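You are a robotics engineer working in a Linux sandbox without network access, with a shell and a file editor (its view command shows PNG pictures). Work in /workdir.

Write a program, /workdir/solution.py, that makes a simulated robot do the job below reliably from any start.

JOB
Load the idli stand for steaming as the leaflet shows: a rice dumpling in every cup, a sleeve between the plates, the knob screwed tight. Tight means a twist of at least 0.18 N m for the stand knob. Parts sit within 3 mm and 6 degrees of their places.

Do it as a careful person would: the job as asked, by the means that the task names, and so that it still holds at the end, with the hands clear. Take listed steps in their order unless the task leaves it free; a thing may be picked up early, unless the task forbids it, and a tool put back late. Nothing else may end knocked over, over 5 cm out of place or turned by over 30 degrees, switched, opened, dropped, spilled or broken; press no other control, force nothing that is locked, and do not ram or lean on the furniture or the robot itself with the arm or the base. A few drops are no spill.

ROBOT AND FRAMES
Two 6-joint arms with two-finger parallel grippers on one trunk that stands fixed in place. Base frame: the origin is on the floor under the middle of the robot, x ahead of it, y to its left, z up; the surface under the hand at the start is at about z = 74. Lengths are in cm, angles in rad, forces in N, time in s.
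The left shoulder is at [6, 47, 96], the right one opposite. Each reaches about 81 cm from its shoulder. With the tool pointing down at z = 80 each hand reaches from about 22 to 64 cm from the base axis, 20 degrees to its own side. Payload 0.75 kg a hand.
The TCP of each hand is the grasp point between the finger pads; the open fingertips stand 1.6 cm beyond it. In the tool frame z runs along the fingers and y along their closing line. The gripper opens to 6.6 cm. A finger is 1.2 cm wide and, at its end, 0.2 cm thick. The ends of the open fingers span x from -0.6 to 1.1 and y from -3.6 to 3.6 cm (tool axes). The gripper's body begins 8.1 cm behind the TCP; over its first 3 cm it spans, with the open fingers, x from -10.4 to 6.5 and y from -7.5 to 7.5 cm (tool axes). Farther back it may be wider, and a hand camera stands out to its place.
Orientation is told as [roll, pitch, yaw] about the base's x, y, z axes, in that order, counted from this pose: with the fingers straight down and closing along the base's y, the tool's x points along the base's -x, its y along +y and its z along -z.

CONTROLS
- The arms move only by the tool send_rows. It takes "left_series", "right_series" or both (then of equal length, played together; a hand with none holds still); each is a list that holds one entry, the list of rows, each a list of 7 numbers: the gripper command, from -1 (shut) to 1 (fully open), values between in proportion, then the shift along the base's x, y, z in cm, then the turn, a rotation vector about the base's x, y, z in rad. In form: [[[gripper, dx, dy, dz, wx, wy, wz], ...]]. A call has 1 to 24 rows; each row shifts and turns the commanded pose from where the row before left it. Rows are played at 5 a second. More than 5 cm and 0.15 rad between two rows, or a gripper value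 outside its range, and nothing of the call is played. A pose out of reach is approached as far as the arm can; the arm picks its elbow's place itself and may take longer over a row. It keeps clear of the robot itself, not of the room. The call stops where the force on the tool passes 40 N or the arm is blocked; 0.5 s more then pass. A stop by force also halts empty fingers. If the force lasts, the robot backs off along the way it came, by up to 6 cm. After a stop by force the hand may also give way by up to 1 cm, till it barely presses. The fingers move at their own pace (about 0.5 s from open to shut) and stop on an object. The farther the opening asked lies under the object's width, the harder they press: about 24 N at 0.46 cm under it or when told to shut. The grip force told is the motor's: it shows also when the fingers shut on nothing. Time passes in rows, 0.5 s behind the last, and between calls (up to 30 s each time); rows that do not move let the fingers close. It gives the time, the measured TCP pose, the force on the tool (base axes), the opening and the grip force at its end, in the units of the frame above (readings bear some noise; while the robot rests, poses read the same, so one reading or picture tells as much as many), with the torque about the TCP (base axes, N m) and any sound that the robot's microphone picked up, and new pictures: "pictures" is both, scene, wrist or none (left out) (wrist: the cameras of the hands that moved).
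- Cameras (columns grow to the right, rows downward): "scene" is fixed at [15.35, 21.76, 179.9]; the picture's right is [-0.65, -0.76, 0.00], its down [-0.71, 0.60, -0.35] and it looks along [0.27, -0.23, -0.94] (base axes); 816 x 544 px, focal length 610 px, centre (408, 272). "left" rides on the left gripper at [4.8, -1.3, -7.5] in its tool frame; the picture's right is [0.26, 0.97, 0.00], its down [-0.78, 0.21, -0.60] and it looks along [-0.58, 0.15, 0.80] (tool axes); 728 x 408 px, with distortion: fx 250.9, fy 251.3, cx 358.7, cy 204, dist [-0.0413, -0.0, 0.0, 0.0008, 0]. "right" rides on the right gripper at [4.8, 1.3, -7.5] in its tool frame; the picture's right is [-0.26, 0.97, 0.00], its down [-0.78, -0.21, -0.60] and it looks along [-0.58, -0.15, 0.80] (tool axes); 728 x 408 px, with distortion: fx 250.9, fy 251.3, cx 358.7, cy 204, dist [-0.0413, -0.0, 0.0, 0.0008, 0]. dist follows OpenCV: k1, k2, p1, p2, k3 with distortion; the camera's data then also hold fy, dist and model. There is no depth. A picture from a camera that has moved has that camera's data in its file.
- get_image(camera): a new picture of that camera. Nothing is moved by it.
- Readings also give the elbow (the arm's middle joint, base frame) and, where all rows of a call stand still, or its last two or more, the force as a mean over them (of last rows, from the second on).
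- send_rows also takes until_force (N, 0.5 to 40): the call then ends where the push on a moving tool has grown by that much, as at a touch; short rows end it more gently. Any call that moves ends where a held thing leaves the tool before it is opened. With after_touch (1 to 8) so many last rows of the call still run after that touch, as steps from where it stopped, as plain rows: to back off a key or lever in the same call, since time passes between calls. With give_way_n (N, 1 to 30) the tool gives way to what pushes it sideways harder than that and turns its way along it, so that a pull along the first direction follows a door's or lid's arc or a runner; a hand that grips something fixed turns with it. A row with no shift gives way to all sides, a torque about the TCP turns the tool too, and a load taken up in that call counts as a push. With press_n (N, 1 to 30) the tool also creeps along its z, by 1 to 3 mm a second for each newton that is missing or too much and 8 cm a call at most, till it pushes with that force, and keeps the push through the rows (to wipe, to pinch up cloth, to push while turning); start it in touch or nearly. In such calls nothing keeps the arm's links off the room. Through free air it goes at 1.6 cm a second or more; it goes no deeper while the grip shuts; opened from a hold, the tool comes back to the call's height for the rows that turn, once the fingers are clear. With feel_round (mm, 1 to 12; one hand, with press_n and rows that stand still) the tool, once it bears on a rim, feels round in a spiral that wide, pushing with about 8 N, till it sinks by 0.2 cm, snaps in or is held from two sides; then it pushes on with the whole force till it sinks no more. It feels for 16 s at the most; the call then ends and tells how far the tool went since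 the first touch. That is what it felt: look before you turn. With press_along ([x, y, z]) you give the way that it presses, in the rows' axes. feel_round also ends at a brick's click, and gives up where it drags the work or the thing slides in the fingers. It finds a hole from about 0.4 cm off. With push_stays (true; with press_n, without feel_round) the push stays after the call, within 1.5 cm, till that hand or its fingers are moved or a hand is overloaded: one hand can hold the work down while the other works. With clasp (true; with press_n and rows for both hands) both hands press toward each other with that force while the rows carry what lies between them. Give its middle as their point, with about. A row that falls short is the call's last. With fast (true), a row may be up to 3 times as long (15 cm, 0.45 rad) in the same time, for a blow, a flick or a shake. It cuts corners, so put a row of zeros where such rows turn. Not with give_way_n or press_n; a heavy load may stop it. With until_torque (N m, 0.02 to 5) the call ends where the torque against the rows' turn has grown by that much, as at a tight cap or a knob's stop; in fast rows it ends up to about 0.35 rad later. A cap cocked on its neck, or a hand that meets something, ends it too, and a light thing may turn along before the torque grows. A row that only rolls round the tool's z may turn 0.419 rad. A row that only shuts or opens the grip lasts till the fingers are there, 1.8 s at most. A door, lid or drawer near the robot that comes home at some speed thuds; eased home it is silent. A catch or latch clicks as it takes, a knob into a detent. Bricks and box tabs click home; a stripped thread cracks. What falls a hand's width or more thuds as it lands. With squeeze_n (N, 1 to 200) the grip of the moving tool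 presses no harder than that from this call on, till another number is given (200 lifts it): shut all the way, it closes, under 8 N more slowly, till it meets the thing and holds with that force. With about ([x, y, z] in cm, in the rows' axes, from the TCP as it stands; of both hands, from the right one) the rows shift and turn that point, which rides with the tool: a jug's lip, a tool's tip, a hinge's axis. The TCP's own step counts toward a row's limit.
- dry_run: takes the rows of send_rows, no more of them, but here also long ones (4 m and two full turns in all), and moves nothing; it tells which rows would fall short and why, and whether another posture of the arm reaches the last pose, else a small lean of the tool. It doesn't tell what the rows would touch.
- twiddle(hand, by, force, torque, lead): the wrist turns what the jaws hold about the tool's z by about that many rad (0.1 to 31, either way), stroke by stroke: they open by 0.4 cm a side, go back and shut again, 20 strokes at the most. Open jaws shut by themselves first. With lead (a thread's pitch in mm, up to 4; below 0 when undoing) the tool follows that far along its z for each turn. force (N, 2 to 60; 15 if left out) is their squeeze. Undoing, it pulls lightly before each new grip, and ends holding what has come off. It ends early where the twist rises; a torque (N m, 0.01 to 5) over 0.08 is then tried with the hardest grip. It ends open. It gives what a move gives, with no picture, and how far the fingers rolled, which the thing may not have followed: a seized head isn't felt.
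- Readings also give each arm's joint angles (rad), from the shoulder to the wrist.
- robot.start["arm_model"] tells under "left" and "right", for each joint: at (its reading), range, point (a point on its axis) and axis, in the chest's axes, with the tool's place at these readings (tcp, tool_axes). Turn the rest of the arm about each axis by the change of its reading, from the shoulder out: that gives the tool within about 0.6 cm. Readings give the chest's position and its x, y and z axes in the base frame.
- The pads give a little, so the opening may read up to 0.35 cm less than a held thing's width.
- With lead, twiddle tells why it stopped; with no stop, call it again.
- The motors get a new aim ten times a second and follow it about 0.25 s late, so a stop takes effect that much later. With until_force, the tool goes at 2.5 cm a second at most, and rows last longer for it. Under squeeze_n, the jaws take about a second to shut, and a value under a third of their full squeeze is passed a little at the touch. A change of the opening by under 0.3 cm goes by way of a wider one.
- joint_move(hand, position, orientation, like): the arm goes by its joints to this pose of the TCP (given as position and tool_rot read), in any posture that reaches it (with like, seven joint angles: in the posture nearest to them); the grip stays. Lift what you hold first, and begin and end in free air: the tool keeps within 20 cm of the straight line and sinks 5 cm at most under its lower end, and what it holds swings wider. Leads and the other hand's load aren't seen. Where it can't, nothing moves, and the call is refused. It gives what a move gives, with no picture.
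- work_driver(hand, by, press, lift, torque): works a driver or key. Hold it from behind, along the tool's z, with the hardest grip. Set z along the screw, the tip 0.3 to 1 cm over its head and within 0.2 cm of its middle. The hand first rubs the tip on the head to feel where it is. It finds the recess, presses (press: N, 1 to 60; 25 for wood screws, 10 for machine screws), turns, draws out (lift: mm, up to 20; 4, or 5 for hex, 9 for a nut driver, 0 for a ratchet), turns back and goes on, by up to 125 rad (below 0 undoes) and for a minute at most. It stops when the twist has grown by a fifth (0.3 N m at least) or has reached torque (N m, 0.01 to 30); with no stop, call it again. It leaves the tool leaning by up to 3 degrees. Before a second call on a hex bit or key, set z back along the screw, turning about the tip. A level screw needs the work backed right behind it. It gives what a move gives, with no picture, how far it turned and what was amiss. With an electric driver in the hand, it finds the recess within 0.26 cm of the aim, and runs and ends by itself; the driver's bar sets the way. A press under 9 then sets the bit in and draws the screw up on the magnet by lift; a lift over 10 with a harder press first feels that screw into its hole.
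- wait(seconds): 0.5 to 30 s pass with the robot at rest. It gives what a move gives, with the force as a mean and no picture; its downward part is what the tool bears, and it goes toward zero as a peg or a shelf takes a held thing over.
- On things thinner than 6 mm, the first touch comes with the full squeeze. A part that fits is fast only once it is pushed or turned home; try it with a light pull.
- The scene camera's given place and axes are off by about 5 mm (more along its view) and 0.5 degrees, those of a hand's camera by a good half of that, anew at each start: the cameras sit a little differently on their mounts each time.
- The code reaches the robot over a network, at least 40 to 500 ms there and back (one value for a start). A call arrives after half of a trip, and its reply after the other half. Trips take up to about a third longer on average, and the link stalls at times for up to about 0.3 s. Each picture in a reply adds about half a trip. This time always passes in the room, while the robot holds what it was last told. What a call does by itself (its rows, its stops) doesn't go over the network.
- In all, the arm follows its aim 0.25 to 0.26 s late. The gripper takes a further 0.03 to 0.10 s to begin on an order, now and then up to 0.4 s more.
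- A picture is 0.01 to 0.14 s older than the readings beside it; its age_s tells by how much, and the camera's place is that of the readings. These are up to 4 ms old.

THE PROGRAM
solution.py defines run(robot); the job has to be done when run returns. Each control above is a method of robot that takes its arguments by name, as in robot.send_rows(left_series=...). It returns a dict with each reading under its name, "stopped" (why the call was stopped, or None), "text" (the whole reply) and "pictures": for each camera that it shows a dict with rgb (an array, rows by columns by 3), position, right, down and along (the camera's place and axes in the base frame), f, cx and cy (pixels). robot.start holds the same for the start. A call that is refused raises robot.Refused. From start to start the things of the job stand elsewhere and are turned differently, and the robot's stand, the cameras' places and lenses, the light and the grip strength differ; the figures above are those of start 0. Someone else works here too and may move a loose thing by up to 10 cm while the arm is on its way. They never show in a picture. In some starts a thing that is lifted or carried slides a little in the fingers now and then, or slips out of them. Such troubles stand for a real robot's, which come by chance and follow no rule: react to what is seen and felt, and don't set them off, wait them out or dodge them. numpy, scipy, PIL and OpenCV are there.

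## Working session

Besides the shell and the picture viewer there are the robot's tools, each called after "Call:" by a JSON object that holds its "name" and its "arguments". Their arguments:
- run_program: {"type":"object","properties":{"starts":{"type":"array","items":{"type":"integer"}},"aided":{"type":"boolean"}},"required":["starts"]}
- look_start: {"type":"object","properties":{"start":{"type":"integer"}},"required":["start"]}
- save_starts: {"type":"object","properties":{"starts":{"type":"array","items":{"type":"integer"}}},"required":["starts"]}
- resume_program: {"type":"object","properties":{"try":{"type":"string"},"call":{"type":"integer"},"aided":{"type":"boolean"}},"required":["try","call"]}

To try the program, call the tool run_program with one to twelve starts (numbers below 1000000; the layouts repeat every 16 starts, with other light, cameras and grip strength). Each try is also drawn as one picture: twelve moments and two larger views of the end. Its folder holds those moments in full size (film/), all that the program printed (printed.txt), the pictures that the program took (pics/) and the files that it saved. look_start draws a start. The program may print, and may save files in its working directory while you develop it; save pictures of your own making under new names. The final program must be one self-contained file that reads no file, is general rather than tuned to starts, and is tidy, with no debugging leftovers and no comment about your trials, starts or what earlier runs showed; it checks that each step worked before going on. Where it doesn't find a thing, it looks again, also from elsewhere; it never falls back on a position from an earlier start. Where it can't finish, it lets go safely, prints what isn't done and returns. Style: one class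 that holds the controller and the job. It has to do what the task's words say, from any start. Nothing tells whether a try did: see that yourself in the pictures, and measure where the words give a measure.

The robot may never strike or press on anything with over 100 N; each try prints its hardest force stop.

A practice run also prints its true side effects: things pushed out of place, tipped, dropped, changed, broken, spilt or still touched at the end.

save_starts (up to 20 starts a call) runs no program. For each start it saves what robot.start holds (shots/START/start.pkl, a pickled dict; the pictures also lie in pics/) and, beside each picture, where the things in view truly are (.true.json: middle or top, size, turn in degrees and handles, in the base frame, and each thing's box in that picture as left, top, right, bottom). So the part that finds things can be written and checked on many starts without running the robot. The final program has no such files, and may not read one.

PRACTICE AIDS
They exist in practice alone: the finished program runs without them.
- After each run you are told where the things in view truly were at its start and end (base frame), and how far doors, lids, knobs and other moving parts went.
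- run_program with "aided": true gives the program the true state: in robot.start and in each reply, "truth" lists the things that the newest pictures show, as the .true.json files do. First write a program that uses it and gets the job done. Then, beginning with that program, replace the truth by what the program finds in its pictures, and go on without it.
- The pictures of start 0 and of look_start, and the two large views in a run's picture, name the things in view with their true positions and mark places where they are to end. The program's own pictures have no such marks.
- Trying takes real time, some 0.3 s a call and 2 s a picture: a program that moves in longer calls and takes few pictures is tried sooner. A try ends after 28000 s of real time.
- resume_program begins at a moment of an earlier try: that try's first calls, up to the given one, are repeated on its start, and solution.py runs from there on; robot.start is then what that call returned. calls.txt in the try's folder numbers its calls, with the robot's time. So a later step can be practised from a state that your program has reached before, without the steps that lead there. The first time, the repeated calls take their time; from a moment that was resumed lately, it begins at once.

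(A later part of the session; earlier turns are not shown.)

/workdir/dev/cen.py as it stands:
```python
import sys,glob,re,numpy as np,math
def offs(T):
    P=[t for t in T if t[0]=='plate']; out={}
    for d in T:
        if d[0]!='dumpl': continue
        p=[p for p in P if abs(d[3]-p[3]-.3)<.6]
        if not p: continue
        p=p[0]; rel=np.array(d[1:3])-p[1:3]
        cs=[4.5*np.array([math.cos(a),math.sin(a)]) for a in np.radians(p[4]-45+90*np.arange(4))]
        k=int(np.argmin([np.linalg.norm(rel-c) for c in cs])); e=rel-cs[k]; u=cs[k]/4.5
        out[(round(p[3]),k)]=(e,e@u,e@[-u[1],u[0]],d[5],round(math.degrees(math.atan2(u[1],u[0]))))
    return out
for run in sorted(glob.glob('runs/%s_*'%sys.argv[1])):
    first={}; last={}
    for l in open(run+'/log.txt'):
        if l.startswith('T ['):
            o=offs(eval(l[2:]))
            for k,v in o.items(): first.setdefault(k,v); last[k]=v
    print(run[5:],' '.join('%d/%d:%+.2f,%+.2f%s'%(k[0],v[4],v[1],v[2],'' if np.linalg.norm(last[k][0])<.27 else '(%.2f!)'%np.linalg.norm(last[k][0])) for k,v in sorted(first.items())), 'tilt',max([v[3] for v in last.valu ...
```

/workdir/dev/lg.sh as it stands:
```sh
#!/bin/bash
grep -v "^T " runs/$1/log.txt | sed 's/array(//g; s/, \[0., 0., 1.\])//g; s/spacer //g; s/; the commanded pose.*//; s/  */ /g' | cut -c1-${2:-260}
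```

Call:
{"name": "run_program", "arguments": {"starts": [2011,106,107,108,109,110,111,112,113,114,115,116], "aided": true}}

```text
start 2011: the program ran to its end; ended at 1320 s after 798 calls; force stops 0; side effects: none; picture: runs/040_start2011/film.png
truly, at the start (base frame, cm): idli stand middle [61.3, 5.3, 82.2], turned -99.0 degrees; idli plate middle [48.5, 42.5, 76.5], turned 90.0 degrees; rice dumpling middle [42.7, -10.8, 76.6], turned 93.0 degrees; rice dumpling middle [43.4, -17.2, 76.6], turned 143.0 degrees; rice dumpling middle [43.5, -23.6, 76.6], turned -167.0 degrees; rice dumpling middle [44.2, -30.0, 76.6], turned -117.0 degrees; spacer sleeve middle [63.9, -11.0, 75.8], turned 93.0 degrees; idli plate middle [48.5, 25.5, 76.5], turned 107.0 degrees; rice dumpling middle [49.2, -10.7, 76.6], turned 113.0 degrees; rice dumpling middle [49.9, -17.1, 76.6], turned 163.0 degrees; rice dumpling middle [50.0, -23.5, 76.6], turned -147.0 degrees; rice dumpling middle [50.7, -29.9, 76.6], turned -97.0 degrees; spacer sleeve middle [64.3, -18.0, 75.8], turned 93.0 degrees; idli plate middle [62.7, 34.0, 76.5], turned 124.0 degrees; rice dumpling middle [55.8, -10.7, 76.6], turned 133.0 degrees; rice dumpling middle [56.4, -17.0, 76.6], turned -177.0 degrees
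truly, at the end (base frame, cm): idli stand middle [30.6, -4.5, 82.2], turned 161.0 degrees; idli plate middle [30.6, -4.5, 77.4], turned 53.0 degrees; rice dumpling middle [35.0, -3.7, 87.7], turned 45.0 degrees; rice dumpling middle [29.8, 0.0, 87.7], turned 171.0 degrees; rice dumpling middle [27.9, -8.1, 82.7], turned 157.0 degrees; rice dumpling middle [34.1, -7.2, 82.7], turned -117.0 degrees; idli plate middle [30.6, -4.5, 82.4], turned 99.0 degrees; rice dumpling middle [31.3, -8.8, 77.7], turned -125.0 degrees; rice dumpling middle [26.1, -5.3, 87.7], turned -173.0 degrees; idli plate middle [30.5, -4.5, 87.4], turned 54.0 degrees; rice dumpling middle [26.1, -5.0, 77.7], turned 76.0 degrees; rice dumpling middle [31.1, -8.9, 87.7], turned -71.0 degrees; stand knob middle [30.6, -4.5, 90.6], turned -87.0 degrees; dumpling board middle [53.9, -20.1, 74.4], turned -87.0 degrees; plate board middle [55.5, 34.0, 74.4], turned -90.0 degrees
#62 Trouble: the left arm was stopped.
#127 Trouble: the dumpling is not where it was.
#201 Trouble: the right arm was stopped.
#798 Done: the stand is loaded and its knob is tight.

start 106: the program ran to its end; ended at 1283 s after 775 calls; force stops 0; side effects: none; picture: runs/040_start106/film.png
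truly, at the start (base frame, cm): idli stand middle [54.5, 9.9, 82.2], turned -79.0 degrees; idli plate middle [48.5, 47.5, 76.5], turned 90.0 degrees; rice dumpling middle [43.3, -6.0, 76.6], turned 89.0 degrees; rice dumpling middle [43.5, -12.4, 76.6], turned 139.0 degrees; rice dumpling middle [43.2, -18.8, 76.6], turned -171.0 degrees; rice dumpling middle [43.4, -25.2, 76.6], turned -121.0 degrees; spacer sleeve middle [64.4, -7.7, 75.8], turned 89.0 degrees; idli plate middle [48.5, 30.5, 76.5], turned 107.0 degrees; rice dumpling middle [49.8, -6.4, 76.6], turned 109.0 degrees; rice dumpling middle [50.0, -12.8, 76.6], turned 159.0 degrees; rice dumpling middle [49.6, -19.2, 76.6], turned -151.0 degrees; rice dumpling middle [49.9, -25.6, 76.6], turned -101.0 degrees; spacer sleeve middle [62.9, -16.2, 75.8], turned 174.0 degrees; idli plate middle [62.7, 39.0, 76.5], turned 124.0 degrees; rice dumpling middle [56.3, -6.8, 76.6], turned 129.0 degrees; rice dumpling middle [56.5, -13.2, 76.6], turned 179.0 degrees
truly, at the end (base frame, cm): idli stand middle [30.5, -1.7, 82.2], turned -94.0 degrees; idli plate middle [30.5, -1.8, 77.4], turned 62.0 degrees; rice dumpling middle [26.1, -3.1, 87.7], turned 63.0 degrees; rice dumpling middle [29.0, 2.4, 87.7], turned 174.0 degrees; rice dumpling middle [31.8, -6.0, 87.7], turned -138.0 degrees; rice dumpling middle [34.8, -0.3, 87.7], turned -161.0 degrees; idli plate middle [30.5, -1.8, 82.4], turned 107.0 degrees; rice dumpling middle [28.2, -5.7, 82.7], turned -120.0 degrees; rice dumpling middle [34.4, -3.9, 82.7], turned -19.0 degrees; idli plate middle [30.4, -1.7, 87.4], turned 63.0 degrees; rice dumpling middle [32.0, -6.0, 77.7], turned -135.0 degrees; rice dumpling middle [26.2, -3.2, 77.7], turned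 176.0 degrees; stand knob middle [30.5, -1.7, 90.6], turned -80.0 degrees; dumpling board middle [53.8, -16.1, 74.4], turned -91.0 degrees
#353 Trouble: the sleeve slipped out of the fingers.
#452 Trouble: the right arm was stopped.
#775 Done: the stand is loaded and its knob is tight.

start 107: the program ran to its end; ended at 1169 s after 658 calls; force stops 0; side effects: none; picture: runs/040_start107/film.png
truly, at the start (base frame, cm): idli stand middle [61.3, 5.3, 82.2], turned -99.0 degrees; idli plate middle [48.5, 42.5, 76.5], turned 90.0 degrees; rice dumpling middle [42.7, -10.8, 76.6], turned 93.0 degrees; rice dumpling middle [43.4, -17.2, 76.6], turned 143.0 degrees; rice dumpling middle [43.5, -23.6, 76.6], turned -167.0 degrees; rice dumpling middle [44.2, -30.0, 76.6], turned -117.0 degrees; spacer sleeve middle [63.9, -11.0, 75.8], turned 93.0 degrees; idli plate middle [48.5, 25.5, 76.5], turned 107.0 degrees; rice dumpling middle [49.2, -10.7, 76.6], turned 113.0 degrees; rice dumpling middle [49.9, -17.1, 76.6], turned 163.0 degrees; rice dumpling middle [50.0, -23.5, 76.6], turned -147.0 degrees; rice dumpling middle [50.7, -29.9, 76.6], turned -97.0 degrees; spacer sleeve middle [64.3, -18.0, 75.8], turned 93.0 degrees; idli plate middle [62.7, 34.0, 76.5], turned 124.0 degrees; rice dumpling middle [55.8, -10.7, 76.6], turned 133.0 degrees; rice dumpling middle [56.4, -17.0, 76.6], turned -177.0 degrees
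truly, at the end (base frame, cm): idli stand middle [31.1, -2.6, 82.2], turned 174.0 degrees; idli plate middle [31.1, -2.6, 77.4], turned 60.0 degrees; rice dumpling middle [32.2, -7.0, 87.7], turned 69.0 degrees; rice dumpling middle [26.7, -3.8, 87.7], turned 158.0 degrees; rice dumpling middle [35.5, -1.5, 87.7], turned 148.0 degrees; rice dumpling middle [29.9, 1.6, 87.7], turned -143.0 degrees; idli plate middle [31.0, -2.6, 82.4], turned 104.0 degrees; rice dumpling middle [28.8, -6.5, 82.7], turned 133.0 degrees; rice dumpling middle [35.0, -5.0, 82.7], turned -126.0 degrees; idli plate middle [31.1, -2.6, 87.4], turned 59.0 degrees; rice dumpling middle [32.1, -7.1, 77.7], turned 154.0 degrees; rice dumpling middle [26.7, -3.8, 77.7], turned 127.0 degrees; stand knob middle [31.1, -2.6, 90.6], turned -83.0 degrees; dumpling board middle [53.9, -20.1, 74.4], turned -87.0 degrees; plate board middle [55.5, 34.0, 74.4], turned -90.0 degrees
#658 Done: the stand is loaded and its knob is tight.

start 108: the program ran to its end; ended at 1186 s after 704 calls; force stops 0; side effects: none; picture: runs/040_start108/film.png
truly, at the start (base frame, cm): idli stand middle [53.8, 3.8, 82.2], turned 87.0 degrees; idli plate middle [48.5, 42.5, 76.5], turned 90.0 degrees; rice dumpling middle [44.4, -9.9, 76.6], turned 89.0 degrees; rice dumpling middle [44.6, -16.3, 76.6], turned 139.0 degrees; rice dumpling middle [44.2, -22.6, 76.6], turned -171.0 degrees; rice dumpling middle [44.4, -29.1, 76.6], turned -121.0 degrees; spacer sleeve middle [65.4, -11.6, 75.8], turned 89.0 degrees; idli plate middle [48.5, 25.5, 76.5], turned 107.0 degrees; rice dumpling middle [50.9, -10.2, 76.6], turned 109.0 degrees; rice dumpling middle [51.1, -16.7, 76.6],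 turned 159.0 degrees; rice dumpling middle [50.7, -23.0, 76.6], turned -151.0 degrees; rice dumpling middle [50.9, -29.5, 76.6], turned -101.0 degrees; spacer sleeve middle [65.3, -18.6, 75.8], turned 89.0 degrees; idli plate middle [62.7, 34.0, 76.5], turned 124.0 degrees; rice dumpling middle [57.3, -10.6, 76.6], turned 129.0 degrees; rice dumpling middle [57.6, -17.1, 76.6], turned 179.0 degrees
truly, at the end (base frame, cm): idli stand middle [30.5, -2.6, 82.2], turned 75.0 degrees; idli plate middle [30.5, -2.7, 77.4], turned 61.0 degrees; rice dumpling middle [26.1, -3.7, 87.6], turned 55.0 degrees; rice dumpling middle [29.3, 1.7, 87.7], turned 175.0 degrees; rice dumpling middle [31.8, -6.9, 87.7], turned -136.0 degrees; rice dumpling middle [34.8, -1.3, 87.7], turned -98.0 degrees; idli plate middle [30.5, -2.7, 82.4], turned 106.0 degrees; rice dumpling middle [34.4, -4.8, 82.7], turned 177.0 degrees; rice dumpling middle [28.2, -6.6, 82.7], turned -117.0 degrees; idli plate middle [30.5, -2.6, 87.4], turned 61.0 degrees; rice dumpling middle [26.2, -3.8, 77.7], turned 79.0 degrees; rice dumpling middle [31.7, -7.0, 77.7], turned -100.0 degrees; stand knob middle [30.5, -2.6, 90.6], turned 67.0 degrees; dumpling board middle [54.8, -19.9, 74.4], turned -91.0 degrees; plate board middle [55.5, 34.0, 74.4], turned -90.0 degrees
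#704 Done: the stand is loaded and its knob is tight.

start 109: the program ran to its end; ended at 1268 s after 683 calls; force stops 0; side effects: none; picture: runs/040_start109/film.png
truly, at the start (base frame, cm): idli stand middle [55.8, 5.5, 82.2], turned -87.0 degrees; idli plate middle [47.9, 40.7, 76.5], turned 92.0 degrees; rice dumpling middle [44.5, -12.1, 76.6], turned 89.0 degrees; rice dumpling middle [44.6, -18.5, 76.6], turned 139.0 degrees; rice dumpling middle [44.2, -24.9, 76.6], turned -171.0 degrees; rice dumpling middle [44.3, -31.3, 76.6], turned -121.0 degrees; spacer sleeve middle [67.1, -12.4, 75.8], turned 157.0 degrees; idli plate middle [48.6, 23.7, 76.5], turned 109.0 degrees; rice dumpling middle [51.0, -12.5, 76.6], turned 109.0 degrees; rice dumpling middle [51.1, -18.9, 76.6], turned 159.0 degrees; rice dumpling middle [50.6, -25.3, 76.6], turned -151.0 degrees; rice dumpling middle [50.8, -31.7, 76.6], turned -101.0 degrees; spacer sleeve middle [65.2, -19.5, 75.8], turned -81.0 degrees; idli plate middle [62.4, 32.8, 76.5], turned 126.0 degrees; rice dumpling middle [57.4, -13.0, 76.6], turned 129.0 degrees; rice dumpling middle [57.6, -19.4, 76.6], turned 179.0 degrees
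truly, at the end (base frame, cm): idli stand middle [31.7, -3.5, 82.2], turned -113.0 degrees; idli plate middle [31.7, -3.5, 77.4], turned 51.0 degrees; rice dumpling middle [31.1, 1.1, 87.7], turned 79.0 degrees; rice dumpling middle [36.2, -2.9, 87.7], turned 138.0 degrees; rice dumpling middle [27.1, -3.7, 87.7], turned -83.0 degrees; rice dumpling middle [32.2, -7.8, 87.7], turned -14.0 degrees; idli plate middle [31.6, -3.5, 82.4], turned 96.0 degrees; rice dumpling middle [35.1, -6.2, 82.7], turned 176.0 degrees; rice dumpling middle [28.7, -6.9, 82.7], turned -127.0 degrees; idli plate middle [31.7, -3.5, 87.4], turned 51.0 degrees; rice dumpling middle [27.1, -4.0, 77.7], turned 169.0 degrees; rice dumpling middle [32.2, -8.0, 77.7], turned -51.0 degrees; stand knob middle [31.7, -3.5, 90.6], turned 94.0 degrees; dumpling board middle [54.8, -22.2, 74.4], turned -91.0 degrees; plate board middle [55.2, 32.5, 74.4], turned -88.0 degrees
#683 Done: the stand is loaded and its knob is tight.

start 110: the program ran to its end; ended at 1409 s after 763 calls; force stops 0; side effects: none; picture: runs/040_start110/film.png
truly, at the start (base frame, cm): idli stand middle [54.0, 12.0, 82.2], turned 19.0 degrees; idli plate middle [48.5, 52.5, 76.5], turned 90.0 degrees; rice dumpling middle [44.0, -3.7, 76.6], turned 90.0 degrees; rice dumpling middle [44.3, -10.1, 76.6], turned 140.0 degrees; rice dumpling middle [44.0, -16.5, 76.6], turned -170.0 degrees; rice dumpling middle [44.4, -22.9, 76.6], turned -120.0 degrees; spacer sleeve middle [65.1, -5.0, 75.8], turned 90.0 degrees; idli plate middle [48.5, 35.5, 76.5], turned 107.0 degrees; rice dumpling middle [50.5, -4.0, 76.6], turned 110.0 degrees; rice dumpling middle [50.8, -10.4, 76.6], turned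 160.0 degrees; rice dumpling middle [50.5, -16.8, 76.6], turned -150.0 degrees; rice dumpling middle [50.9, -23.2, 76.6], turned -100.0 degrees; spacer sleeve middle [65.1, -12.0, 75.8], turned 90.0 degrees; idli plate middle [62.7, 44.0, 76.5], turned 124.0 degrees; rice dumpling middle [57.0, -4.2, 76.6], turned 130.0 degrees; rice dumpling middle [57.3, -10.6, 76.6], turned -180.0 degrees
truly, at the end (base frame, cm): idli stand middle [30.9, -2.7, 82.2], turned 2.0 degrees; idli plate middle [30.9, -2.7, 77.4], turned 62.0 degrees; rice dumpling middle [32.2, -7.0, 87.7], turned 30.0 degrees; rice dumpling middle [28.8, -6.6, 82.7], turned 154.0 degrees; rice dumpling middle [29.5, 1.6, 87.7], turned -172.0 degrees; rice dumpling middle [35.1, -1.6, 87.7], turned -167.0 degrees; idli plate middle [30.8, -2.7, 82.4], turned 107.0 degrees; rice dumpling middle [26.5, -4.1, 87.7], turned 143.0 degrees; rice dumpling middle [34.7, -5.0, 82.7], turned -15.0 degrees; idli plate middle [30.9, -2.8, 87.4], turned 62.0 degrees; rice dumpling middle [26.5, -4.0, 77.7], turned 173.0 degrees; rice dumpling middle [32.3, -7.0, 77.7], turned 0.0 degrees; stand knob middle [30.9, -2.7, 90.6], turned -88.0 degrees; dumpling board middle [54.6, -13.5, 74.4], turned -90.0 degrees
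#237 Trouble: the dumpling was not gripped well.
#250 Trouble: a dumpling is not seen in its place.
#262 Trouble: a dumpling is not seen in its place.
#763 Done: the stand is loaded and its knob is tight.

start 111: the program ran to its end; ended at 1570 s after 842 calls; force stops 0; side effects: none; picture: runs/040_start111/film.png
truly, at the start (base frame, cm): idli stand middle [55.5, 6.8, 82.2], turned -84.0 degrees; idli plate middle [48.5, 42.5, 76.5], turned 90.0 degrees; rice dumpling middle [43.8, -11.6, 76.6], turned 93.0 degrees; rice dumpling middle [44.5, -18.0, 76.6], turned 143.0 degrees; rice dumpling middle [44.6, -24.4, 76.6], turned -167.0 degrees; rice dumpling middle [45.3, -30.8, 76.6], turned -117.0 degrees; spacer sleeve middle [65.0, -11.8, 75.8], turned 93.0 degrees; idli plate middle [48.5, 25.5, 76.5], turned 107.0 degrees; rice dumpling middle [50.3, -11.6, 76.6], turned 113.0 degrees; rice dumpling middle [51.0, -17.9, 76.6], turned 163.0 degrees; rice dumpling middle [51.1, -24.3, 76.6], turned -147.0 degrees; rice dumpling middle [51.8, -30.7, 76.6], turned -97.0 degrees; spacer sleeve middle [65.4, -18.8, 75.8], turned 93.0 degrees; idli plate middle [62.7, 34.0, 76.5], turned 124.0 degrees; rice dumpling middle [57.7, -9.8, 76.6], turned -36.0 degrees; rice dumpling middle [57.5, -17.8, 76.6], turned -177.0 degrees
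truly, at the end (base frame, cm): idli stand middle [30.8, -2.8, 82.2], turned -89.0 degrees; idli plate middle [30.8, -2.9, 77.4], turned 59.0 degrees; rice dumpling middle [26.4, -3.9, 87.7], turned 22.0 degrees; rice dumpling middle [31.9, -7.1, 87.7], turned 170.0 degrees; rice dumpling middle [29.8, 1.5, 87.7], turned -161.0 degrees; rice dumpling middle [35.0, -1.9, 87.7], turned -152.0 degrees; idli plate middle [30.8, -2.9, 82.4], turned 104.0 degrees; rice dumpling middle [28.5, -6.8, 82.7], turned 133.0 degrees; rice dumpling middle [34.7, -5.2, 82.7], turned -61.0 degrees; idli plate middle [30.8, -2.8, 87.4], turned 59.0 degrees; rice dumpling middle [26.4, -3.8, 77.7], turned 10.0 degrees; rice dumpling middle [31.9, -7.3, 77.7], turned -151.0 degrees; stand knob middle [30.8, -2.8, 90.6], turned 93.0 degrees; dumpling board middle [55.0, -20.9, 74.4], turned -87.0 degrees; plate board middle [55.5, 34.0, 74.4], turned -90.0 degrees
#56 Trouble: the stand is not where it was.
#76 Trouble: the stand slipped out of the fingers.
#371 Trouble: the dumpling slipped out of the fingers.
#842 Done: the stand is loaded and its knob is tight.

start 112: the program ran to its end; ended at 1181 s after 689 calls; force stops 0; side effects: none; picture: runs/040_start112/film.png
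truly, at the start (base frame, cm): idli stand middle [52.9, 3.6, 82.2], turned 20.0 degrees; idli plate middle [48.5, 42.5, 76.5], turned 90.0 degrees; rice dumpling middle [42.7, -15.4, 76.6], turned 96.0 degrees; rice dumpling middle [43.6, -21.7, 76.6], turned 146.0 degrees; rice dumpling middle [44.0, -28.1, 76.6], turned -164.0 degrees; rice dumpling middle [44.9, -34.5, 76.6], turned -114.0 degrees; spacer sleeve middle [63.8, -14.6, 75.8], turned 96.0 degrees; idli plate middle [48.5, 25.5, 76.5], turned 107.0 degrees; rice dumpling middle [49.1, -15.0, 76.6], turned 116.0 degrees; rice dumpling middle [50.1, -21.4, 76.6], turned 166.0 degrees; rice dumpling middle [50.5, -27.8, 76.6], turned -144.0 degrees; rice dumpling middle [51.4, -34.1, 76.6], turned -94.0 degrees; spacer sleeve middle [64.0, -20.4, 75.8], turned 64.0 degrees; idli plate middle [62.7, 34.0, 76.5], turned 124.0 degrees; rice dumpling middle [55.6, -14.7, 76.6], turned 136.0 degrees; rice dumpling middle [56.6, -21.0, 76.6], turned -174.0 degrees
truly, at the end (base frame, cm): idli stand middle [31.0, -2.0, 82.2], turned 26.0 degrees; idli plate middle [31.0, -2.0, 77.4], turned 58.0 degrees; rice dumpling middle [26.6, -2.8, 87.7], turned 107.0 degrees; rice dumpling middle [32.1, -6.2, 87.7], turned 116.0 degrees; rice dumpling middle [29.9, 2.5, 87.7], turned 170.0 degrees; rice dumpling middle [35.3, -0.9, 87.6], turned -162.0 degrees; idli plate middle [31.0, -1.9, 82.4], turned 103.0 degrees; rice dumpling middle [28.7, -5.9, 82.7], turned 137.0 degrees; rice dumpling middle [34.9, -4.3, 82.7], turned -121.0 degrees; idli plate middle [31.0, -1.9, 87.4], turned 59.0 degrees; rice dumpling middle [32.0, -6.5, 77.7], turned 158.0 degrees; rice dumpling middle [26.7, -3.1, 77.7], turned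 131.0 degrees; stand knob middle [31.0, -2.0, 90.6], turned 119.0 degrees; dumpling board middle [54.2, -24.2, 74.4], turned -84.0 degrees; plate board middle [55.5, 34.0, 74.4], turned -90.0 degrees
#46 Trouble: the stand slipped out of the fingers.
#689 Done: the stand is loaded and its knob is tight.

start 113: the program ran to its end; ended at 1265 s after 701 calls; force stops 0; side effects: none; picture: runs/040_start113/film.png
truly, at the start (base frame, cm): idli stand middle [54.2, 16.5, 82.2], turned -86.0 degrees; idli plate middle [48.5, 52.5, 76.5], turned 90.0 degrees; rice dumpling middle [44.0, -0.5, 76.6], turned 88.0 degrees; rice dumpling middle [44.0, -6.9, 76.6], turned 138.0 degrees; rice dumpling middle [43.4, -13.2, 76.6], turned -172.0 degrees; rice dumpling middle [43.4, -19.6, 76.6], turned -122.0 degrees; spacer sleeve middle [63.1, -3.9, 75.8], turned -91.0 degrees; idli plate middle [48.5, 35.5, 76.5], turned 107.0 degrees; rice dumpling middle [50.4, -1.0, 76.6], turned 108.0 degrees; rice dumpling middle [50.5, -7.4, 76.6], turned 158.0 degrees; rice dumpling middle [49.9, -13.8, 76.6], turned -152.0 degrees; rice dumpling middle [51.3, -21.8, 76.6], turned 31.0 degrees; spacer sleeve middle [64.7, -9.7, 75.8], turned 88.0 degrees; idli plate middle [62.7, 44.0, 76.5], turned 124.0 degrees; rice dumpling middle [56.9, -1.6, 76.6], turned 128.0 degrees; rice dumpling middle [57.0, -8.0, 76.6], turned 178.0 degrees
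truly, at the end (base frame, cm): idli stand middle [30.7, -2.1, 82.2], turned -107.0 degrees; idli plate middle [30.8, -2.1, 77.4], turned 62.0 degrees; rice dumpling middle [35.1, -0.9, 87.6], turned -4.0 degrees; rice dumpling middle [29.5, 2.3, 87.7], turned 114.0 degrees; rice dumpling middle [32.1, -6.4, 87.7], turned -149.0 degrees; rice dumpling middle [26.4, -3.4, 87.7], turned -150.0 degrees; idli plate middle [30.7, -2.1, 82.4], turned 106.0 degrees; rice dumpling middle [34.6, -4.1, 82.7], turned 168.0 degrees; rice dumpling middle [28.7, -6.0, 82.7], turned -123.0 degrees; idli plate middle [30.7, -2.1, 87.4], turned 61.0 degrees; rice dumpling middle [32.0, -6.6, 77.7], turned -117.0 degrees; rice dumpling middle [26.5, -3.5, 77.7], turned 170.0 degrees; stand knob middle [30.7, -2.1, 90.6], turned -93.0 degrees; dumpling board middle [54.1, -10.8, 74.4], turned -92.0 degrees
#701 Done: the stand is loaded and its knob is tight.

start 114: the program ran to its end; ended at 1241 s after 716 calls; force stops 0; side effects: none; picture: runs/040_start114/film.png
truly, at the start (base frame, cm): idli stand middle [54.6, 6.6, 82.2], turned -108.0 degrees; idli plate middle [48.5, 42.5, 76.5], turned 90.0 degrees; rice dumpling middle [43.4, -9.5, 76.6], turned 86.0 degrees; rice dumpling middle [43.3, -15.9, 76.6], turned 136.0 degrees; rice dumpling middle [42.7, -22.3, 76.6], turned -174.0 degrees; rice dumpling middle [42.6, -28.7, 76.6], turned -124.0 degrees; spacer sleeve middle [64.4, -12.2, 75.8], turned 86.0 degrees; idli plate middle [48.5, 25.5, 76.5], turned 107.0 degrees; rice dumpling middle [49.9, -10.2, 76.6], turned 106.0 degrees; rice dumpling middle [49.8, -16.6, 76.6], turned 156.0 degrees; rice dumpling middle [49.1, -23.0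, 76.6], turned -154.0 degrees; rice dumpling middle [49.0, -29.4, 76.6], turned -104.0 degrees; spacer sleeve middle [63.9, -17.8, 75.8], turned 12.0 degrees; idli plate middle [62.7, 34.0, 76.5], turned 124.0 degrees; rice dumpling middle [56.4, -10.9, 76.6], turned 126.0 degrees; rice dumpling middle [56.3, -17.3, 76.6], turned 176.0 degrees
truly, at the end (base frame, cm): idli stand middle [31.0, -2.5, 82.2], turned -107.0 degrees; idli plate middle [31.0, -2.5, 77.4], turned 61.0 degrees; rice dumpling middle [35.4, -1.2, 87.7], turned 43.0 degrees; rice dumpling middle [29.8, 1.9, 87.7], turned 171.0 degrees; rice dumpling middle [32.2, -6.6, 87.7], turned -81.0 degrees; rice dumpling middle [26.5, -3.7, 87.6], turned -21.0 degrees; idli plate middle [31.0, -2.4, 82.4], turned 105.0 degrees; rice dumpling middle [35.0, -4.6, 82.7], turned -133.0 degrees; rice dumpling middle [28.7, -6.4, 82.7], turned -66.0 degrees; idli plate middle [31.0, -2.4, 87.4], turned 60.0 degrees; rice dumpling middle [32.2, -6.8, 77.7], turned -117.0 degrees; rice dumpling middle [26.7, -3.7, 77.7], turned -129.0 degrees; stand knob middle [31.0, -2.5, 90.6], turned 93.0 degrees; dumpling board middle [53.4, -20.1, 74.4], turned -94.0 degrees; plate board middle [55.5, 34.0, 74.4], turned -90.0 degrees
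#52 Trouble: the stand slipped out of the fingers.
#391 Trouble: the plate is not where it was.
#716 Done: the stand is loaded and its knob is tight.

start 115: the program ran to its end; ended at 1455 s after 844 calls; force stops 0; side effects: none; picture: runs/040_start115/film.png
truly, at the start (base frame, cm): idli stand middle [54.5, 15.3, 82.2], turned -64.0 degrees; idli plate middle [48.5, 52.5, 76.5], turned 90.0 degrees; rice dumpling middle [44.5, -3.4, 76.6], turned 91.0 degrees; rice dumpling middle [44.9, -9.8, 76.6], turned 141.0 degrees; rice dumpling middle [44.7, -16.2, 76.6], turned -169.0 degrees; rice dumpling middle [45.1, -22.6, 76.6], turned -119.0 degrees; spacer sleeve middle [65.6, -4.4, 75.8], turned 91.0 degrees; idli plate middle [48.5, 35.5, 76.5], turned 107.0 degrees; rice dumpling middle [51.0, -3.5, 76.6], turned 111.0 degrees; rice dumpling middle [51.4, -9.9, 76.6], turned 161.0 degrees; rice dumpling middle [51.2, -16.3, 76.6], turned -149.0 degrees; rice dumpling middle [51.6, -22.7, 76.6], turned -99.0 degrees; spacer sleeve middle [65.7, -11.4, 75.8], turned 91.0 degrees; idli plate middle [62.7, 44.0, 76.5], turned 124.0 degrees; rice dumpling middle [57.5, -3.7, 76.6], turned 131.0 degrees; rice dumpling middle [57.9, -10.1, 76.6], turned -179.0 degrees
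truly, at the end (base frame, cm): idli stand middle [30.6, -1.7, 82.2], turned -86.0 degrees; idli plate middle [30.6, -1.8, 77.4], turned 57.0 degrees; rice dumpling middle [29.9, 2.7, 87.6], turned 63.0 degrees; rice dumpling middle [28.1, -5.4, 82.7], turned 154.0 degrees; rice dumpling middle [35.1, -0.8, 87.7], turned -164.0 degrees; idli plate middle [30.5, -1.7, 82.4], turned 99.0 degrees; rice dumpling middle [34.1, -4.3, 82.7], turned 167.0 degrees; rice dumpling middle [26.3, -2.9, 77.7], turned 93.0 degrees; rice dumpling middle [26.2, -2.6, 87.7], turned 141.0 degrees; idli plate middle [30.6, -1.8, 87.4], turned 56.0 degrees; rice dumpling middle [31.5, -6.2, 87.7], turned 178.0 degrees; rice dumpling middle [31.6, -6.2, 77.7], turned -106.0 degrees; stand knob middle [30.6, -1.7, 90.6], turned -20.0 degrees; dumpling board middle [55.2, -13.1, 74.4], turned -89.0 degrees
#147 Trouble: the dumpling is not where it was.
#189 Trouble: the right arm was stopped.
#437 Trouble: the sleeve slipped out of the fingers.
#844 Done: the stand is loaded and its knob is tight.

start 116: the program ran to its end; ended at 1568 s after 868 calls; force stops 0; side effects: none; picture: runs/040_start116/film.png
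truly, at the start (base frame, cm): idli stand middle [53.1, 6.3, 82.2], turned -90.0 degrees; idli plate middle [48.5, 42.5, 76.5], turned 90.0 degrees; rice dumpling middle [43.5, -9.5, 76.6], turned 91.0 degrees; rice dumpling middle [43.9, -15.9, 76.6], turned 141.0 degrees; rice dumpling middle [43.7, -22.3, 76.6], turned -169.0 degrees; rice dumpling middle [44.2, -28.7, 76.6], turned -119.0 degrees; spacer sleeve middle [63.9, -8.6, 75.8], turned 133.0 degrees; idli plate middle [48.5, 25.5, 76.5], turned 107.0 degrees; rice dumpling middle [50.0, -9.7, 76.6], turned 111.0 degrees; rice dumpling middle [50.4, -16.1, 76.6], turned 161.0 degrees; rice dumpling middle [50.3, -22.5, 76.6], turned -149.0 degrees; rice dumpling middle [50.7, -28.9, 76.6], turned -99.0 degrees; spacer sleeve middle [64.8, -17.5, 75.8], turned 91.0 degrees; idli plate middle [62.7, 34.0, 76.5], turned 124.0 degrees; rice dumpling middle [56.5, -9.9, 76.6], turned 131.0 degrees; rice dumpling middle [56.9, -16.3, 76.6], turned -179.0 degrees
truly, at the end (base frame, cm): idli stand middle [30.2, -2.7, 82.2], turned -108.0 degrees; idli plate middle [30.3, -2.7, 77.4], turned 61.0 degrees; rice dumpling middle [31.5, -6.9, 87.7], turned 68.0 degrees; rice dumpling middle [34.6, -1.5, 87.7], turned 151.0 degrees; rice dumpling middle [28.9, 1.5, 87.7], turned -127.0 degrees; rice dumpling middle [28.1, -6.5, 82.7], turned -23.0 degrees; idli plate middle [30.2, -2.6, 82.4], turned 107.0 degrees; rice dumpling middle [31.7, -7.0, 77.7], turned -63.0 degrees; idli plate middle [30.2, -2.7, 87.4], turned 61.0 degrees; rice dumpling middle [26.0, -3.9, 77.7], turned 72.0 degrees; rice dumpling middle [25.9, -4.0, 87.7], turned -151.0 degrees; stand knob middle [30.2, -2.7, 90.6], turned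 130.0 degrees; dumpling board middle [54.3, -19.2, 74.4], turned -89.0 degrees; plate board middle [55.5, 34.0, 74.4], turned -90.0 degrees
#68 Trouble: the left arm was stopped.
#131 Trouble: the dumpling is not where it was.
#341 Trouble: the right arm was stopped.
#381 Trouble: the right arm was stopped.
#404 Trouble: the dumpling was not gripped well.
#419 Trouble: the dumpling was not gripped well.
#432 Trouble: a dumpling is not seen in its place.
#868 Done: the stand is loaded and its knob is tight.
```

```bash
cd /workdir && python3 dev/cen.py 040 2>&1 | tail -20; dev/lg.sh 040_start2011 | grep -i "knob" | head -20; sed -n 80,200p dev/dbg.py
```

```text
040_start106 77/17:+0.09,-0.04 77/-164:+0.09,+0.04 77/-74:-0.05,+0.28 82/61:+0.03,-0.12 82/151:-0.11,-0.08 82/-119:+0.03,-0.12 82/-29:-0.02,-0.03 87/17:-0.12,-0.40 87/107:+0.15,-0.17 87/-163:-0.01,-0.01 87/-73:-0.01,-0.01 tilt 0
040_start107 77/-164:+0.12,+0.13 77/-74:+0.06,-0.06 82/61:+0.07,+0.02 82/151:+0.03,-0.12 82/-119:-0.02,-0.03 82/-29:+0.11,-0.07 87/16:-0.04,-0.03 87/106:-0.10,+0.09 87/-164:-0.01,+0.06 87/-74:-0.04,-0.03 tilt 0
040_start108 77/106:-0.09,-0.22 77/-164:-0.23,+0.02 82/61:+0.15,+0.06 82/151:+0.03,-0.12 82/-119:+0.03,-0.12 82/-29:-0.02,-0.03 87/16:-0.01,+0.06 87/106:-0.01,+0.06 87/-164:+0.03,-0.16 87/-74:-0.01,+0.06 tilt 0
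040_start109 77/17:-0.10,+0.02 77/107:-0.10,+0.02 77/-163:+0.09,-0.04 82/62:-0.25,+0.11 82/152:-0.07,-0.02 82/-118:-0.02,-0.11 82/-28:+0.02,+0.02 87/17:+0.09,-0.04 87/107:+0.02,+0.08 87/-163:+0.06,-0.14(0.30!) 87/-73:-0.07,+0.11 tilt 0
040_start110 77/109:-0.17,-0.01 77/-161:+0.05,+0.02 77/-71:-0.01,+0.15 82/64:-0.03,-0.04 82/154:-0.07,+0.05 82/-116:-0.21,+0.09 82/-26:-0.07,-0.18 87/20:-0.07,-0.12 87/110:+0.05,-0.06 87/-160:+0.09,+0.03 87/-70:+0.21,-0.22 tilt 0
040_start111 77/17:+0.09,-0.04 77/107:-0.10,+0.02 77/-165:-0.11,-0.24 77/-75:+0.06,+0.02 82/62:+0.06,-0.06 82/152:-0.16,-0.07 82/-118:+0.11,+0.07 82/-28:+0.06,-0.06 87/16:-0.16,-0.10 87/106:+0.18,+0.01 87/-164:-0.01,+0.06 87/-74:-0.08,+0.19 tilt 0
040_start112 77/-164:-0.10,+0.09 77/-74:-0.01,+0.06 82/61:+0.10,+0.15 82/151:+0.03,-0.12 82/-119:+0.02,+0.10 82/-29:+0.02,+0.10 87/17:-0.01,-0.01 87/107:+0.12,+0.05 87/-163:-0.07,-0.21 87/-73:-0.01,-0.01 tilt 0
040_start113 77/16:+0.14,+0.23 77/-162:+0.02,+0.00 77/-74:+0.06,-0.06 82/63:-0.07,-0.10 82/146:-0.03,-0.00 82/-124:-0.09,+0.08 82/-34:-0.01,+0.14 87/18:-0.01,-0.09 87/108:+0.09,-0.12 87/-162:+0.02,+0.00 87/-72:+0.05,+0.10 tilt 0
040_start114 77/16:+0.06,-0.06 77/106:-0.04,-0.03 77/-164:+0.06,-0.06 82/61:+0.03,-0.12 82/151:+0.11,-0.07 82/-119:+0.07,+0.02 82/-29:+0.15,+0.06 87/16:+0.06,-0.06 87/106:-0.01,+0.06 87/-164:+0.21,+0.11 87/-74:-0.04,-0.03 tilt 0
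040_start115 77/105:+0.23,+0.28 77/-165:-0.11,+0.17 77/-74:-0.08,+0.19 82/61:-0.02,-0.03 82/149:-0.14,-0.07 82/-121:-0.08,+0.21 82/-31:+0.03,+0.04 87/16:-0.01,+0.06 87/106:-0.06,-0.13 87/-164:+0.16,-0.09 87/-74:-0.04,-0.03 tilt 0
040_start116 77/16:+0.09,+0.04 77/106:+0.13,-0.18 77/-164:-0.01,+0.06 77/-74:+0.02,+0.16 82/62:+0.15,-0.02 82/152:-0.02,-0.11 82/-118:-0.02,-0.11 82/-28:+0.02,+0.02 87/17:+0.15,+0.15 87/107:-0.01,-0.01 87/-163:+0.09,-0.04 87/-73:-0.10,+0.02 tilt 0
040_start2011 77/16:-0.16,-0.10 77/-164:-0.10,+0.09 77/-74:-0.13,-0.00 82/60:+0.15,+0.14 82/152:-0.16,-0.07 82/-118:-0.16,-0.07 82/-28:-0.07,-0.02 87/16:-0.01,+0.06 87/106:+0.16,-0.09 87/-164:-0.01,+0.06 tilt 0
 #108 knob [ 56.65 -30.05 75. ] None
 #144 knob [ 61.35 -21.96 74.96] ('d', [3.0, -4.74, -0.35], 'q 0.90 seen 0.77', [-0.1, 0.1, -0.0])
 #162 knob [ 55.91 -17.23 74.97] None
 #179 knob [ 55.32 -10.79 75.02] None
 #194 knob [ 50.05 -30.05 75.04] None
 #231 knob [ 29.15 -10.15 77.39] None
 #246 knob [ 49.43 -23.68 75.03] None
 searched #289 t=532 [ 64.22 -26.63 74.85] False [('knob', [ 64.34, -26.71, 74.75])), ('sleeve', [ 63.77, -18.27, 74.83])), ('sleeve', [ 63.45, -11.34, 74.79]))] missing [0, 0, 0, 0, 0]
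 #292 knob [ 63.97 -18.25 74.68] None
 #347 knob [ 49.36 -17.29 75.01] None
 #360 knob [ 48.73 -10.91 75.02] None
 #378 knob [ 43.61 -30.18 75.01] None
 #392 knob [ 42.93 -23.83 75.02] None
 #414 knob [ 63.48 -11.19 74.77] None
 #466 knob [ 42.85 -17.36 75.05] None
 #485 knob [ 42.28 -11.01 74.98] None
 #514 knob [ 31.03 -33.9 74.16] None
 #541 knob [ 30.78 -22.18 74.15] None
== #575 t=1030 add_knob
 #578 knob [ 64.34 -26.71 74.75] ('d', [0.12, 0.06, -0.18], 'q 0.92 seen 1.00', [-0.1, 0.1, 0.0])
def _toff(s):
    P=[t for t in tr(s,'idli plate',SITE) if abs(t[2]-1.6-s.on_stand(PLATE)[-1].place[2])<1]; out=[]
    for t in s.upper_load():
        if t.part is not DUMPLING: continue
        e=(t.place-s.cup_at(t.place))[:2].round(2).tolist(); T=[d for d in tr(s,'dumpl',t.place) if apart(d,t.place)<2 and P and abs(d[2]-P[0][2]-.3)<.7]
        if T:
            cs=[vec(*P[0][:3])+4.5*heading(deg(P[0][3]-45+90*k)) for k in range(4)]; c=min(cs,key=lambda c:apart(c,T[0])); out.append((e,(T[0][:2]-c[:2]).round(2).tolist(),T[0][4],t.sound))
        else: out.append((e,None))
    return out
_wrap('gauge_cups',lambda s,r:print('   gauged #%d'%s.robot.n,_toff(s)))
_dp=dumpling_pose
def dumpling_pose(views,middle):
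    r=_dp(views,middle); print('   pose #%d'%SPY[0].n,len(views),middle,r and (r.place,r.axes[:,2],r.sound),tr(Record(robot=SPY[0]),'dumpl',None) and [t for t in tr(Record(robot=SPY[0]),'dumpl') if apart(t,middle)<2]); return r
_wrap('grip_knob',lambda s,r,arm:print('   gripknob #%d'%s.robot.n,arm.p,s.stand.place,tr(s,'knob'),tr(s,'idli stand')))
PARTS={p.name:p for p in (STAND,PLATE,DUMPLING,SLEEVE,KNOB)}
def _enc(t): return t and dict(vars(t),part=t.part.name)
def _dec(t): return t and Record(**{'sound':True,**t,'part':PARTS[t['part']]})
def state(x):
    return pickle.dumps(dict(n=x.robot.n,arms=[dict(vars(a),held=_enc(a.held)) for a in x.arms],scene_error=x.scene_error,tight=x.tight,settled=x.settled,touch_ups=x.touch_ups,turnings=x.turnings,ready=x.ready,**{k:[_enc(t) for t in getattr(x,k)] for k in ('loose','stack','misses','lost')}))
def restore(robot,blob):
    d=pickle.loads(blob); x=object.__new__(IdliLoader); x.robot=SPY[0]=Spy(robot,d['n']); x.scene_error=d['scene_error']; x.tight=d.get('tight',False); x.settled=d.get('settled',0); x.touch_ups=d.get('touch_ups',0); x.turnings=d.get('turnings',0); x.ready=d.get('ready',True); x.clock=robot.start['time']; x.last_places={}
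    x.arms=x.left,x.right=tuple(Record(**{'snags':0,'barred':[],**a,'held':_dec(a['held'])}) for a in d['arms'])
    for k in ('loose','stack','misses','lost'): setattr(x,k,[_dec(t) for t in d.get(k,[])])
    return x
def mark(x,label):
    print('== #%d t=%.0f %s'%(x.robot.n,x.robot.t,label)); open('state_%d.pkl'%x.robot.n,'wb').write(state(x))
def dump(): pickle.dump((VIEWS,FITS),open('fits.pkl','wb'))

def tall(x): return [(t['name'].split()[-1][:5],*t['centre'],t['yaw'],t['tilt']) for t in x.robot.truth or [] if apart(t['centre'],SITE)<9]
def _step(name):
    g=getattr(IdliLoader,name)
    def f(self):
        mark(self,name)
        try: g(self)
        finally: print('T',tall(self))
    f.__name__=name; setattr(IdliLoader,name,f)
for _n in 'bring_stand add_plate add_dumpling centre_dumpling lift_out turn_plate add_sleeve add_knob tighten recover'.split():
    if hasattr(IdliLoader,_n): _step(_n)
```

```bash
cd /workdir && ls runs/039_start2011 runs/040_start2011; cat runs/039_start2011/printed.txt; cat dev/e13.py
```

```text
runs/039_start2011:
calls.txt
film
film.png
pics
printed.txt
solution.py

runs/040_start2011:
calls.txt
film
film.png
fits.pkl
log.txt
pics
printed.txt
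solution.py
state_105.pkl
state_124.pkl
state_127.pkl
state_136.pkl
state_158.pkl
state_176.pkl
state_191.pkl
state_201.pkl
state_218.pkl
state_243.pkl
state_263.pkl
state_28.pkl
state_280.pkl
state_315.pkl
state_344.pkl
state_357.pkl
state_374.pkl
state_389.pkl
state_410.pkl
state_434.pkl
state_463.pkl
state_482.pkl
state_498.pkl
state_511.pkl
state_528.pkl
state_538.pkl
state_557.pkl
state_575.pkl
state_615.pkl
state_62.pkl
state_72.pkl
state_798.pkl
Trouble: the left arm was stopped.
Trouble: the right arm was stopped.
Trouble: the knob is not where it was.
Trouble: the knob is not where it was.
Trouble: the knob is not where it was.
Trouble: no knob is to be seen.
Trouble: the knob is not where it was.
Not done: knobs still to be put on: 1; the knob is not screwed tight.
def run(robot):
    r=SPY[0]=Spy(robot); x=IdliLoader(r); L,R=x.arms; VERBOSE[0]=1; CAP[0]=560
    rng=np.random.default_rng(int(abs(robot.start['left_position'][0]*1000+robot.start['right_position'][1]*77)))
    def small(): return [(t['name'],t['centre'],t['yaw'],t['tilt']) for t in r.truth if 'sleeve' in t['name'] or 'knob' in t['name']]
    try:
        x.prepare()
        for part,tilts in ((SLEEVE,(42,45,48,51,54)),(KNOB,[0])):
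            mark(x,'drop '+part.name)
            try:
                A=x.fetch(part,tilts); t=in_hand(R)
                s=rng.uniform(.1,.8); at=t.place*(1-s)+vec(33,-16,0)*s; at[2]=80+14*s
                A=attitude(bearing(at-R.shoulder)+deg(20),math.acos(-A[2,2]))
                x.travel(R,at-A@R.held.offset,A)
                q=R.q.copy(); q[5]+=rng.choice([-1,1])*rng.uniform(.5,1.3); x.play(R,[q],10)
                if part is KNOB:
                    q=R.q.copy(); q[4]-=rng.uniform(0.2,1.3); x.play(R,[q],10)
                t=in_hand(R); R.held=None; R.load=0; x.grip(R,5); x.call('wait',seconds=1.0); x.lost.append(t)
                print('DROP',part.name,t.place)
            except RuntimeError as e: print('Trouble',e)
            others=[t for t in x.loose if t.part is part]
            for k in range(4):
                try:
                    x.recover(); print('after recover',[(t.part.name,t.place,t.axes[:,2]) for t in x.loose if t.part is part],small())
                    seek=x.seek
                    x.seek=lambda p:[t for t in seek(p) if all(t is not o for o in others)] or seek(p)
                    try: x.fetch(part,tilts)
                    finally: del x.seek
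                    x.inspect(R); print('FETCHED',part.name,r.t,in_hand(R).axes[:,2],small())
                    x.set_aside(R); break
                except RuntimeError as e: print('Trouble',e)
    except Exception as e: print('END',[f.name for f in traceback.extract_tb(e.__traceback__)],repr(e))
    dump()
```

```bash
cd /workdir && cat dev/cen.py; echo ------; cat dev/cen5.py; python3 dev/cen5.py 040 | tail -30
```

```text
import sys,glob,re,numpy as np,math
def offs(T):
    P=[t for t in T if t[0]=='plate']; out={}
    for d in T:
        if d[0]!='dumpl': continue
        p=[p for p in P if abs(d[3]-p[3]-.3)<.6]
        if not p: continue
        p=p[0]; rel=np.array(d[1:3])-p[1:3]
        cs=[4.5*np.array([math.cos(a),math.sin(a)]) for a in np.radians(p[4]-45+90*np.arange(4))]
        k=int(np.argmin([np.linalg.norm(rel-c) for c in cs])); e=rel-cs[k]; u=cs[k]/4.5
        out[(round(p[3]),k)]=(e,e@u,e@[-u[1],u[0]],d[5],round(math.degrees(math.atan2(u[1],u[0]))))
    return out
for run in sorted(glob.glob('runs/%s_*'%sys.argv[1])):
    first={}; last={}
    for l in open(run+'/log.txt'):
        if l.startswith('T ['):
            o=offs(eval(l[2:]))
            for k,v in o.items(): first.setdefault(k,v); last[k]=v
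    print(run[5:],' '.join('%d/%d:%+.2f,%+.2f%s'%(k[0],v[4],v[1],v[2],'' if np.linalg.norm(last[k][0])<.27 else '(%.2f!)'%np.linalg.norm(last[k][0])) for k,v in sorted(first.items())), 'tilt',max([v[3] for v in last.values()]+[0]))
------
import glob,re,numpy as np
G=[];C=[]
for run in sorted(glob.glob('runs/%s_*'%__import__('sys').argv[1])):
    prev=None; step=None
    for l in open(run+'/log.txt'):
        if l.startswith('=='): step=l.split()[-1]
        if l.startswith('   gauged'):
            d=eval(l[l.index('['):])
            for g in d:
                if g[1] is not None: G.append((*g[0],*g[1],step=='centre_dumpling'))
            if step=='centre_dumpling' and prev:
                k=[i for i,g in enumerate(prev) if np.hypot(*g[0])>.195]
                m=[g[0] for g in d if all(np.hypot(*np.subtract(g[0],p[0]))>.06 for p in prev)]
                if k and len(m)==1: C.append((*prev[k[0]][0],*m[0]))
            prev=d
G=np.array(G); e=G[:,2:4]-G[:,:2]; print(len(G),'err mean',e.mean(0),'sd',e.std(0))
m=np.hypot(*G[:,:2].T); t=np.hypot(*G[:,2:4].T)
for a,b in ((0,.1),(.1,.15),(.15,.17),(.17,.2),(.2,.25),(.25,1)):
    s=(m>=a)&(m<b); print(a,b,s.sum(),'true mean %.2f max %.2f'%(t[s].mean(),t[s].max()),(t[s]>.27).sum())
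print('slope',(G[:,2:4]*G[:,:2]).sum()/(G[:,:2]**2).sum())
C=np.array(C); print(len(C),'after centre: rms',np.sqrt((C[:,2:]**2).sum(1).mean()),'mean',C[:,2:].mean(0),'slope',(C[:,:2]*C[:,2:]).sum()/(C[:,:2]**2).sum()); print(np.sort(np.hypot(*C[:,2:].T)).round(2))
235 err mean [ 0.00770213 -0.00578723] sd [0.04989176 0.04864677]
0 0.1 124 true mean 0.08 max 0.19 0
0.1 0.15 59 true mean 0.13 max 0.25 0
0.15 0.17 23 true mean 0.17 max 0.25 0
0.17 0.2 14 true mean 0.17 max 0.27 0
0.2 0.25 8 true mean 0.23 max 0.30 1
0.25 1 7 true mean 0.29 max 0.37 5
slope 0.9236684383127897
11 after centre: rms 0.09209678703308918 mean [0.01272727 0.00454545] slope 0.053912213740458036
[0.03 0.04 0.05 0.05 0.07 0.07 0.07 0.11 0.12 0.15 0.15]
```

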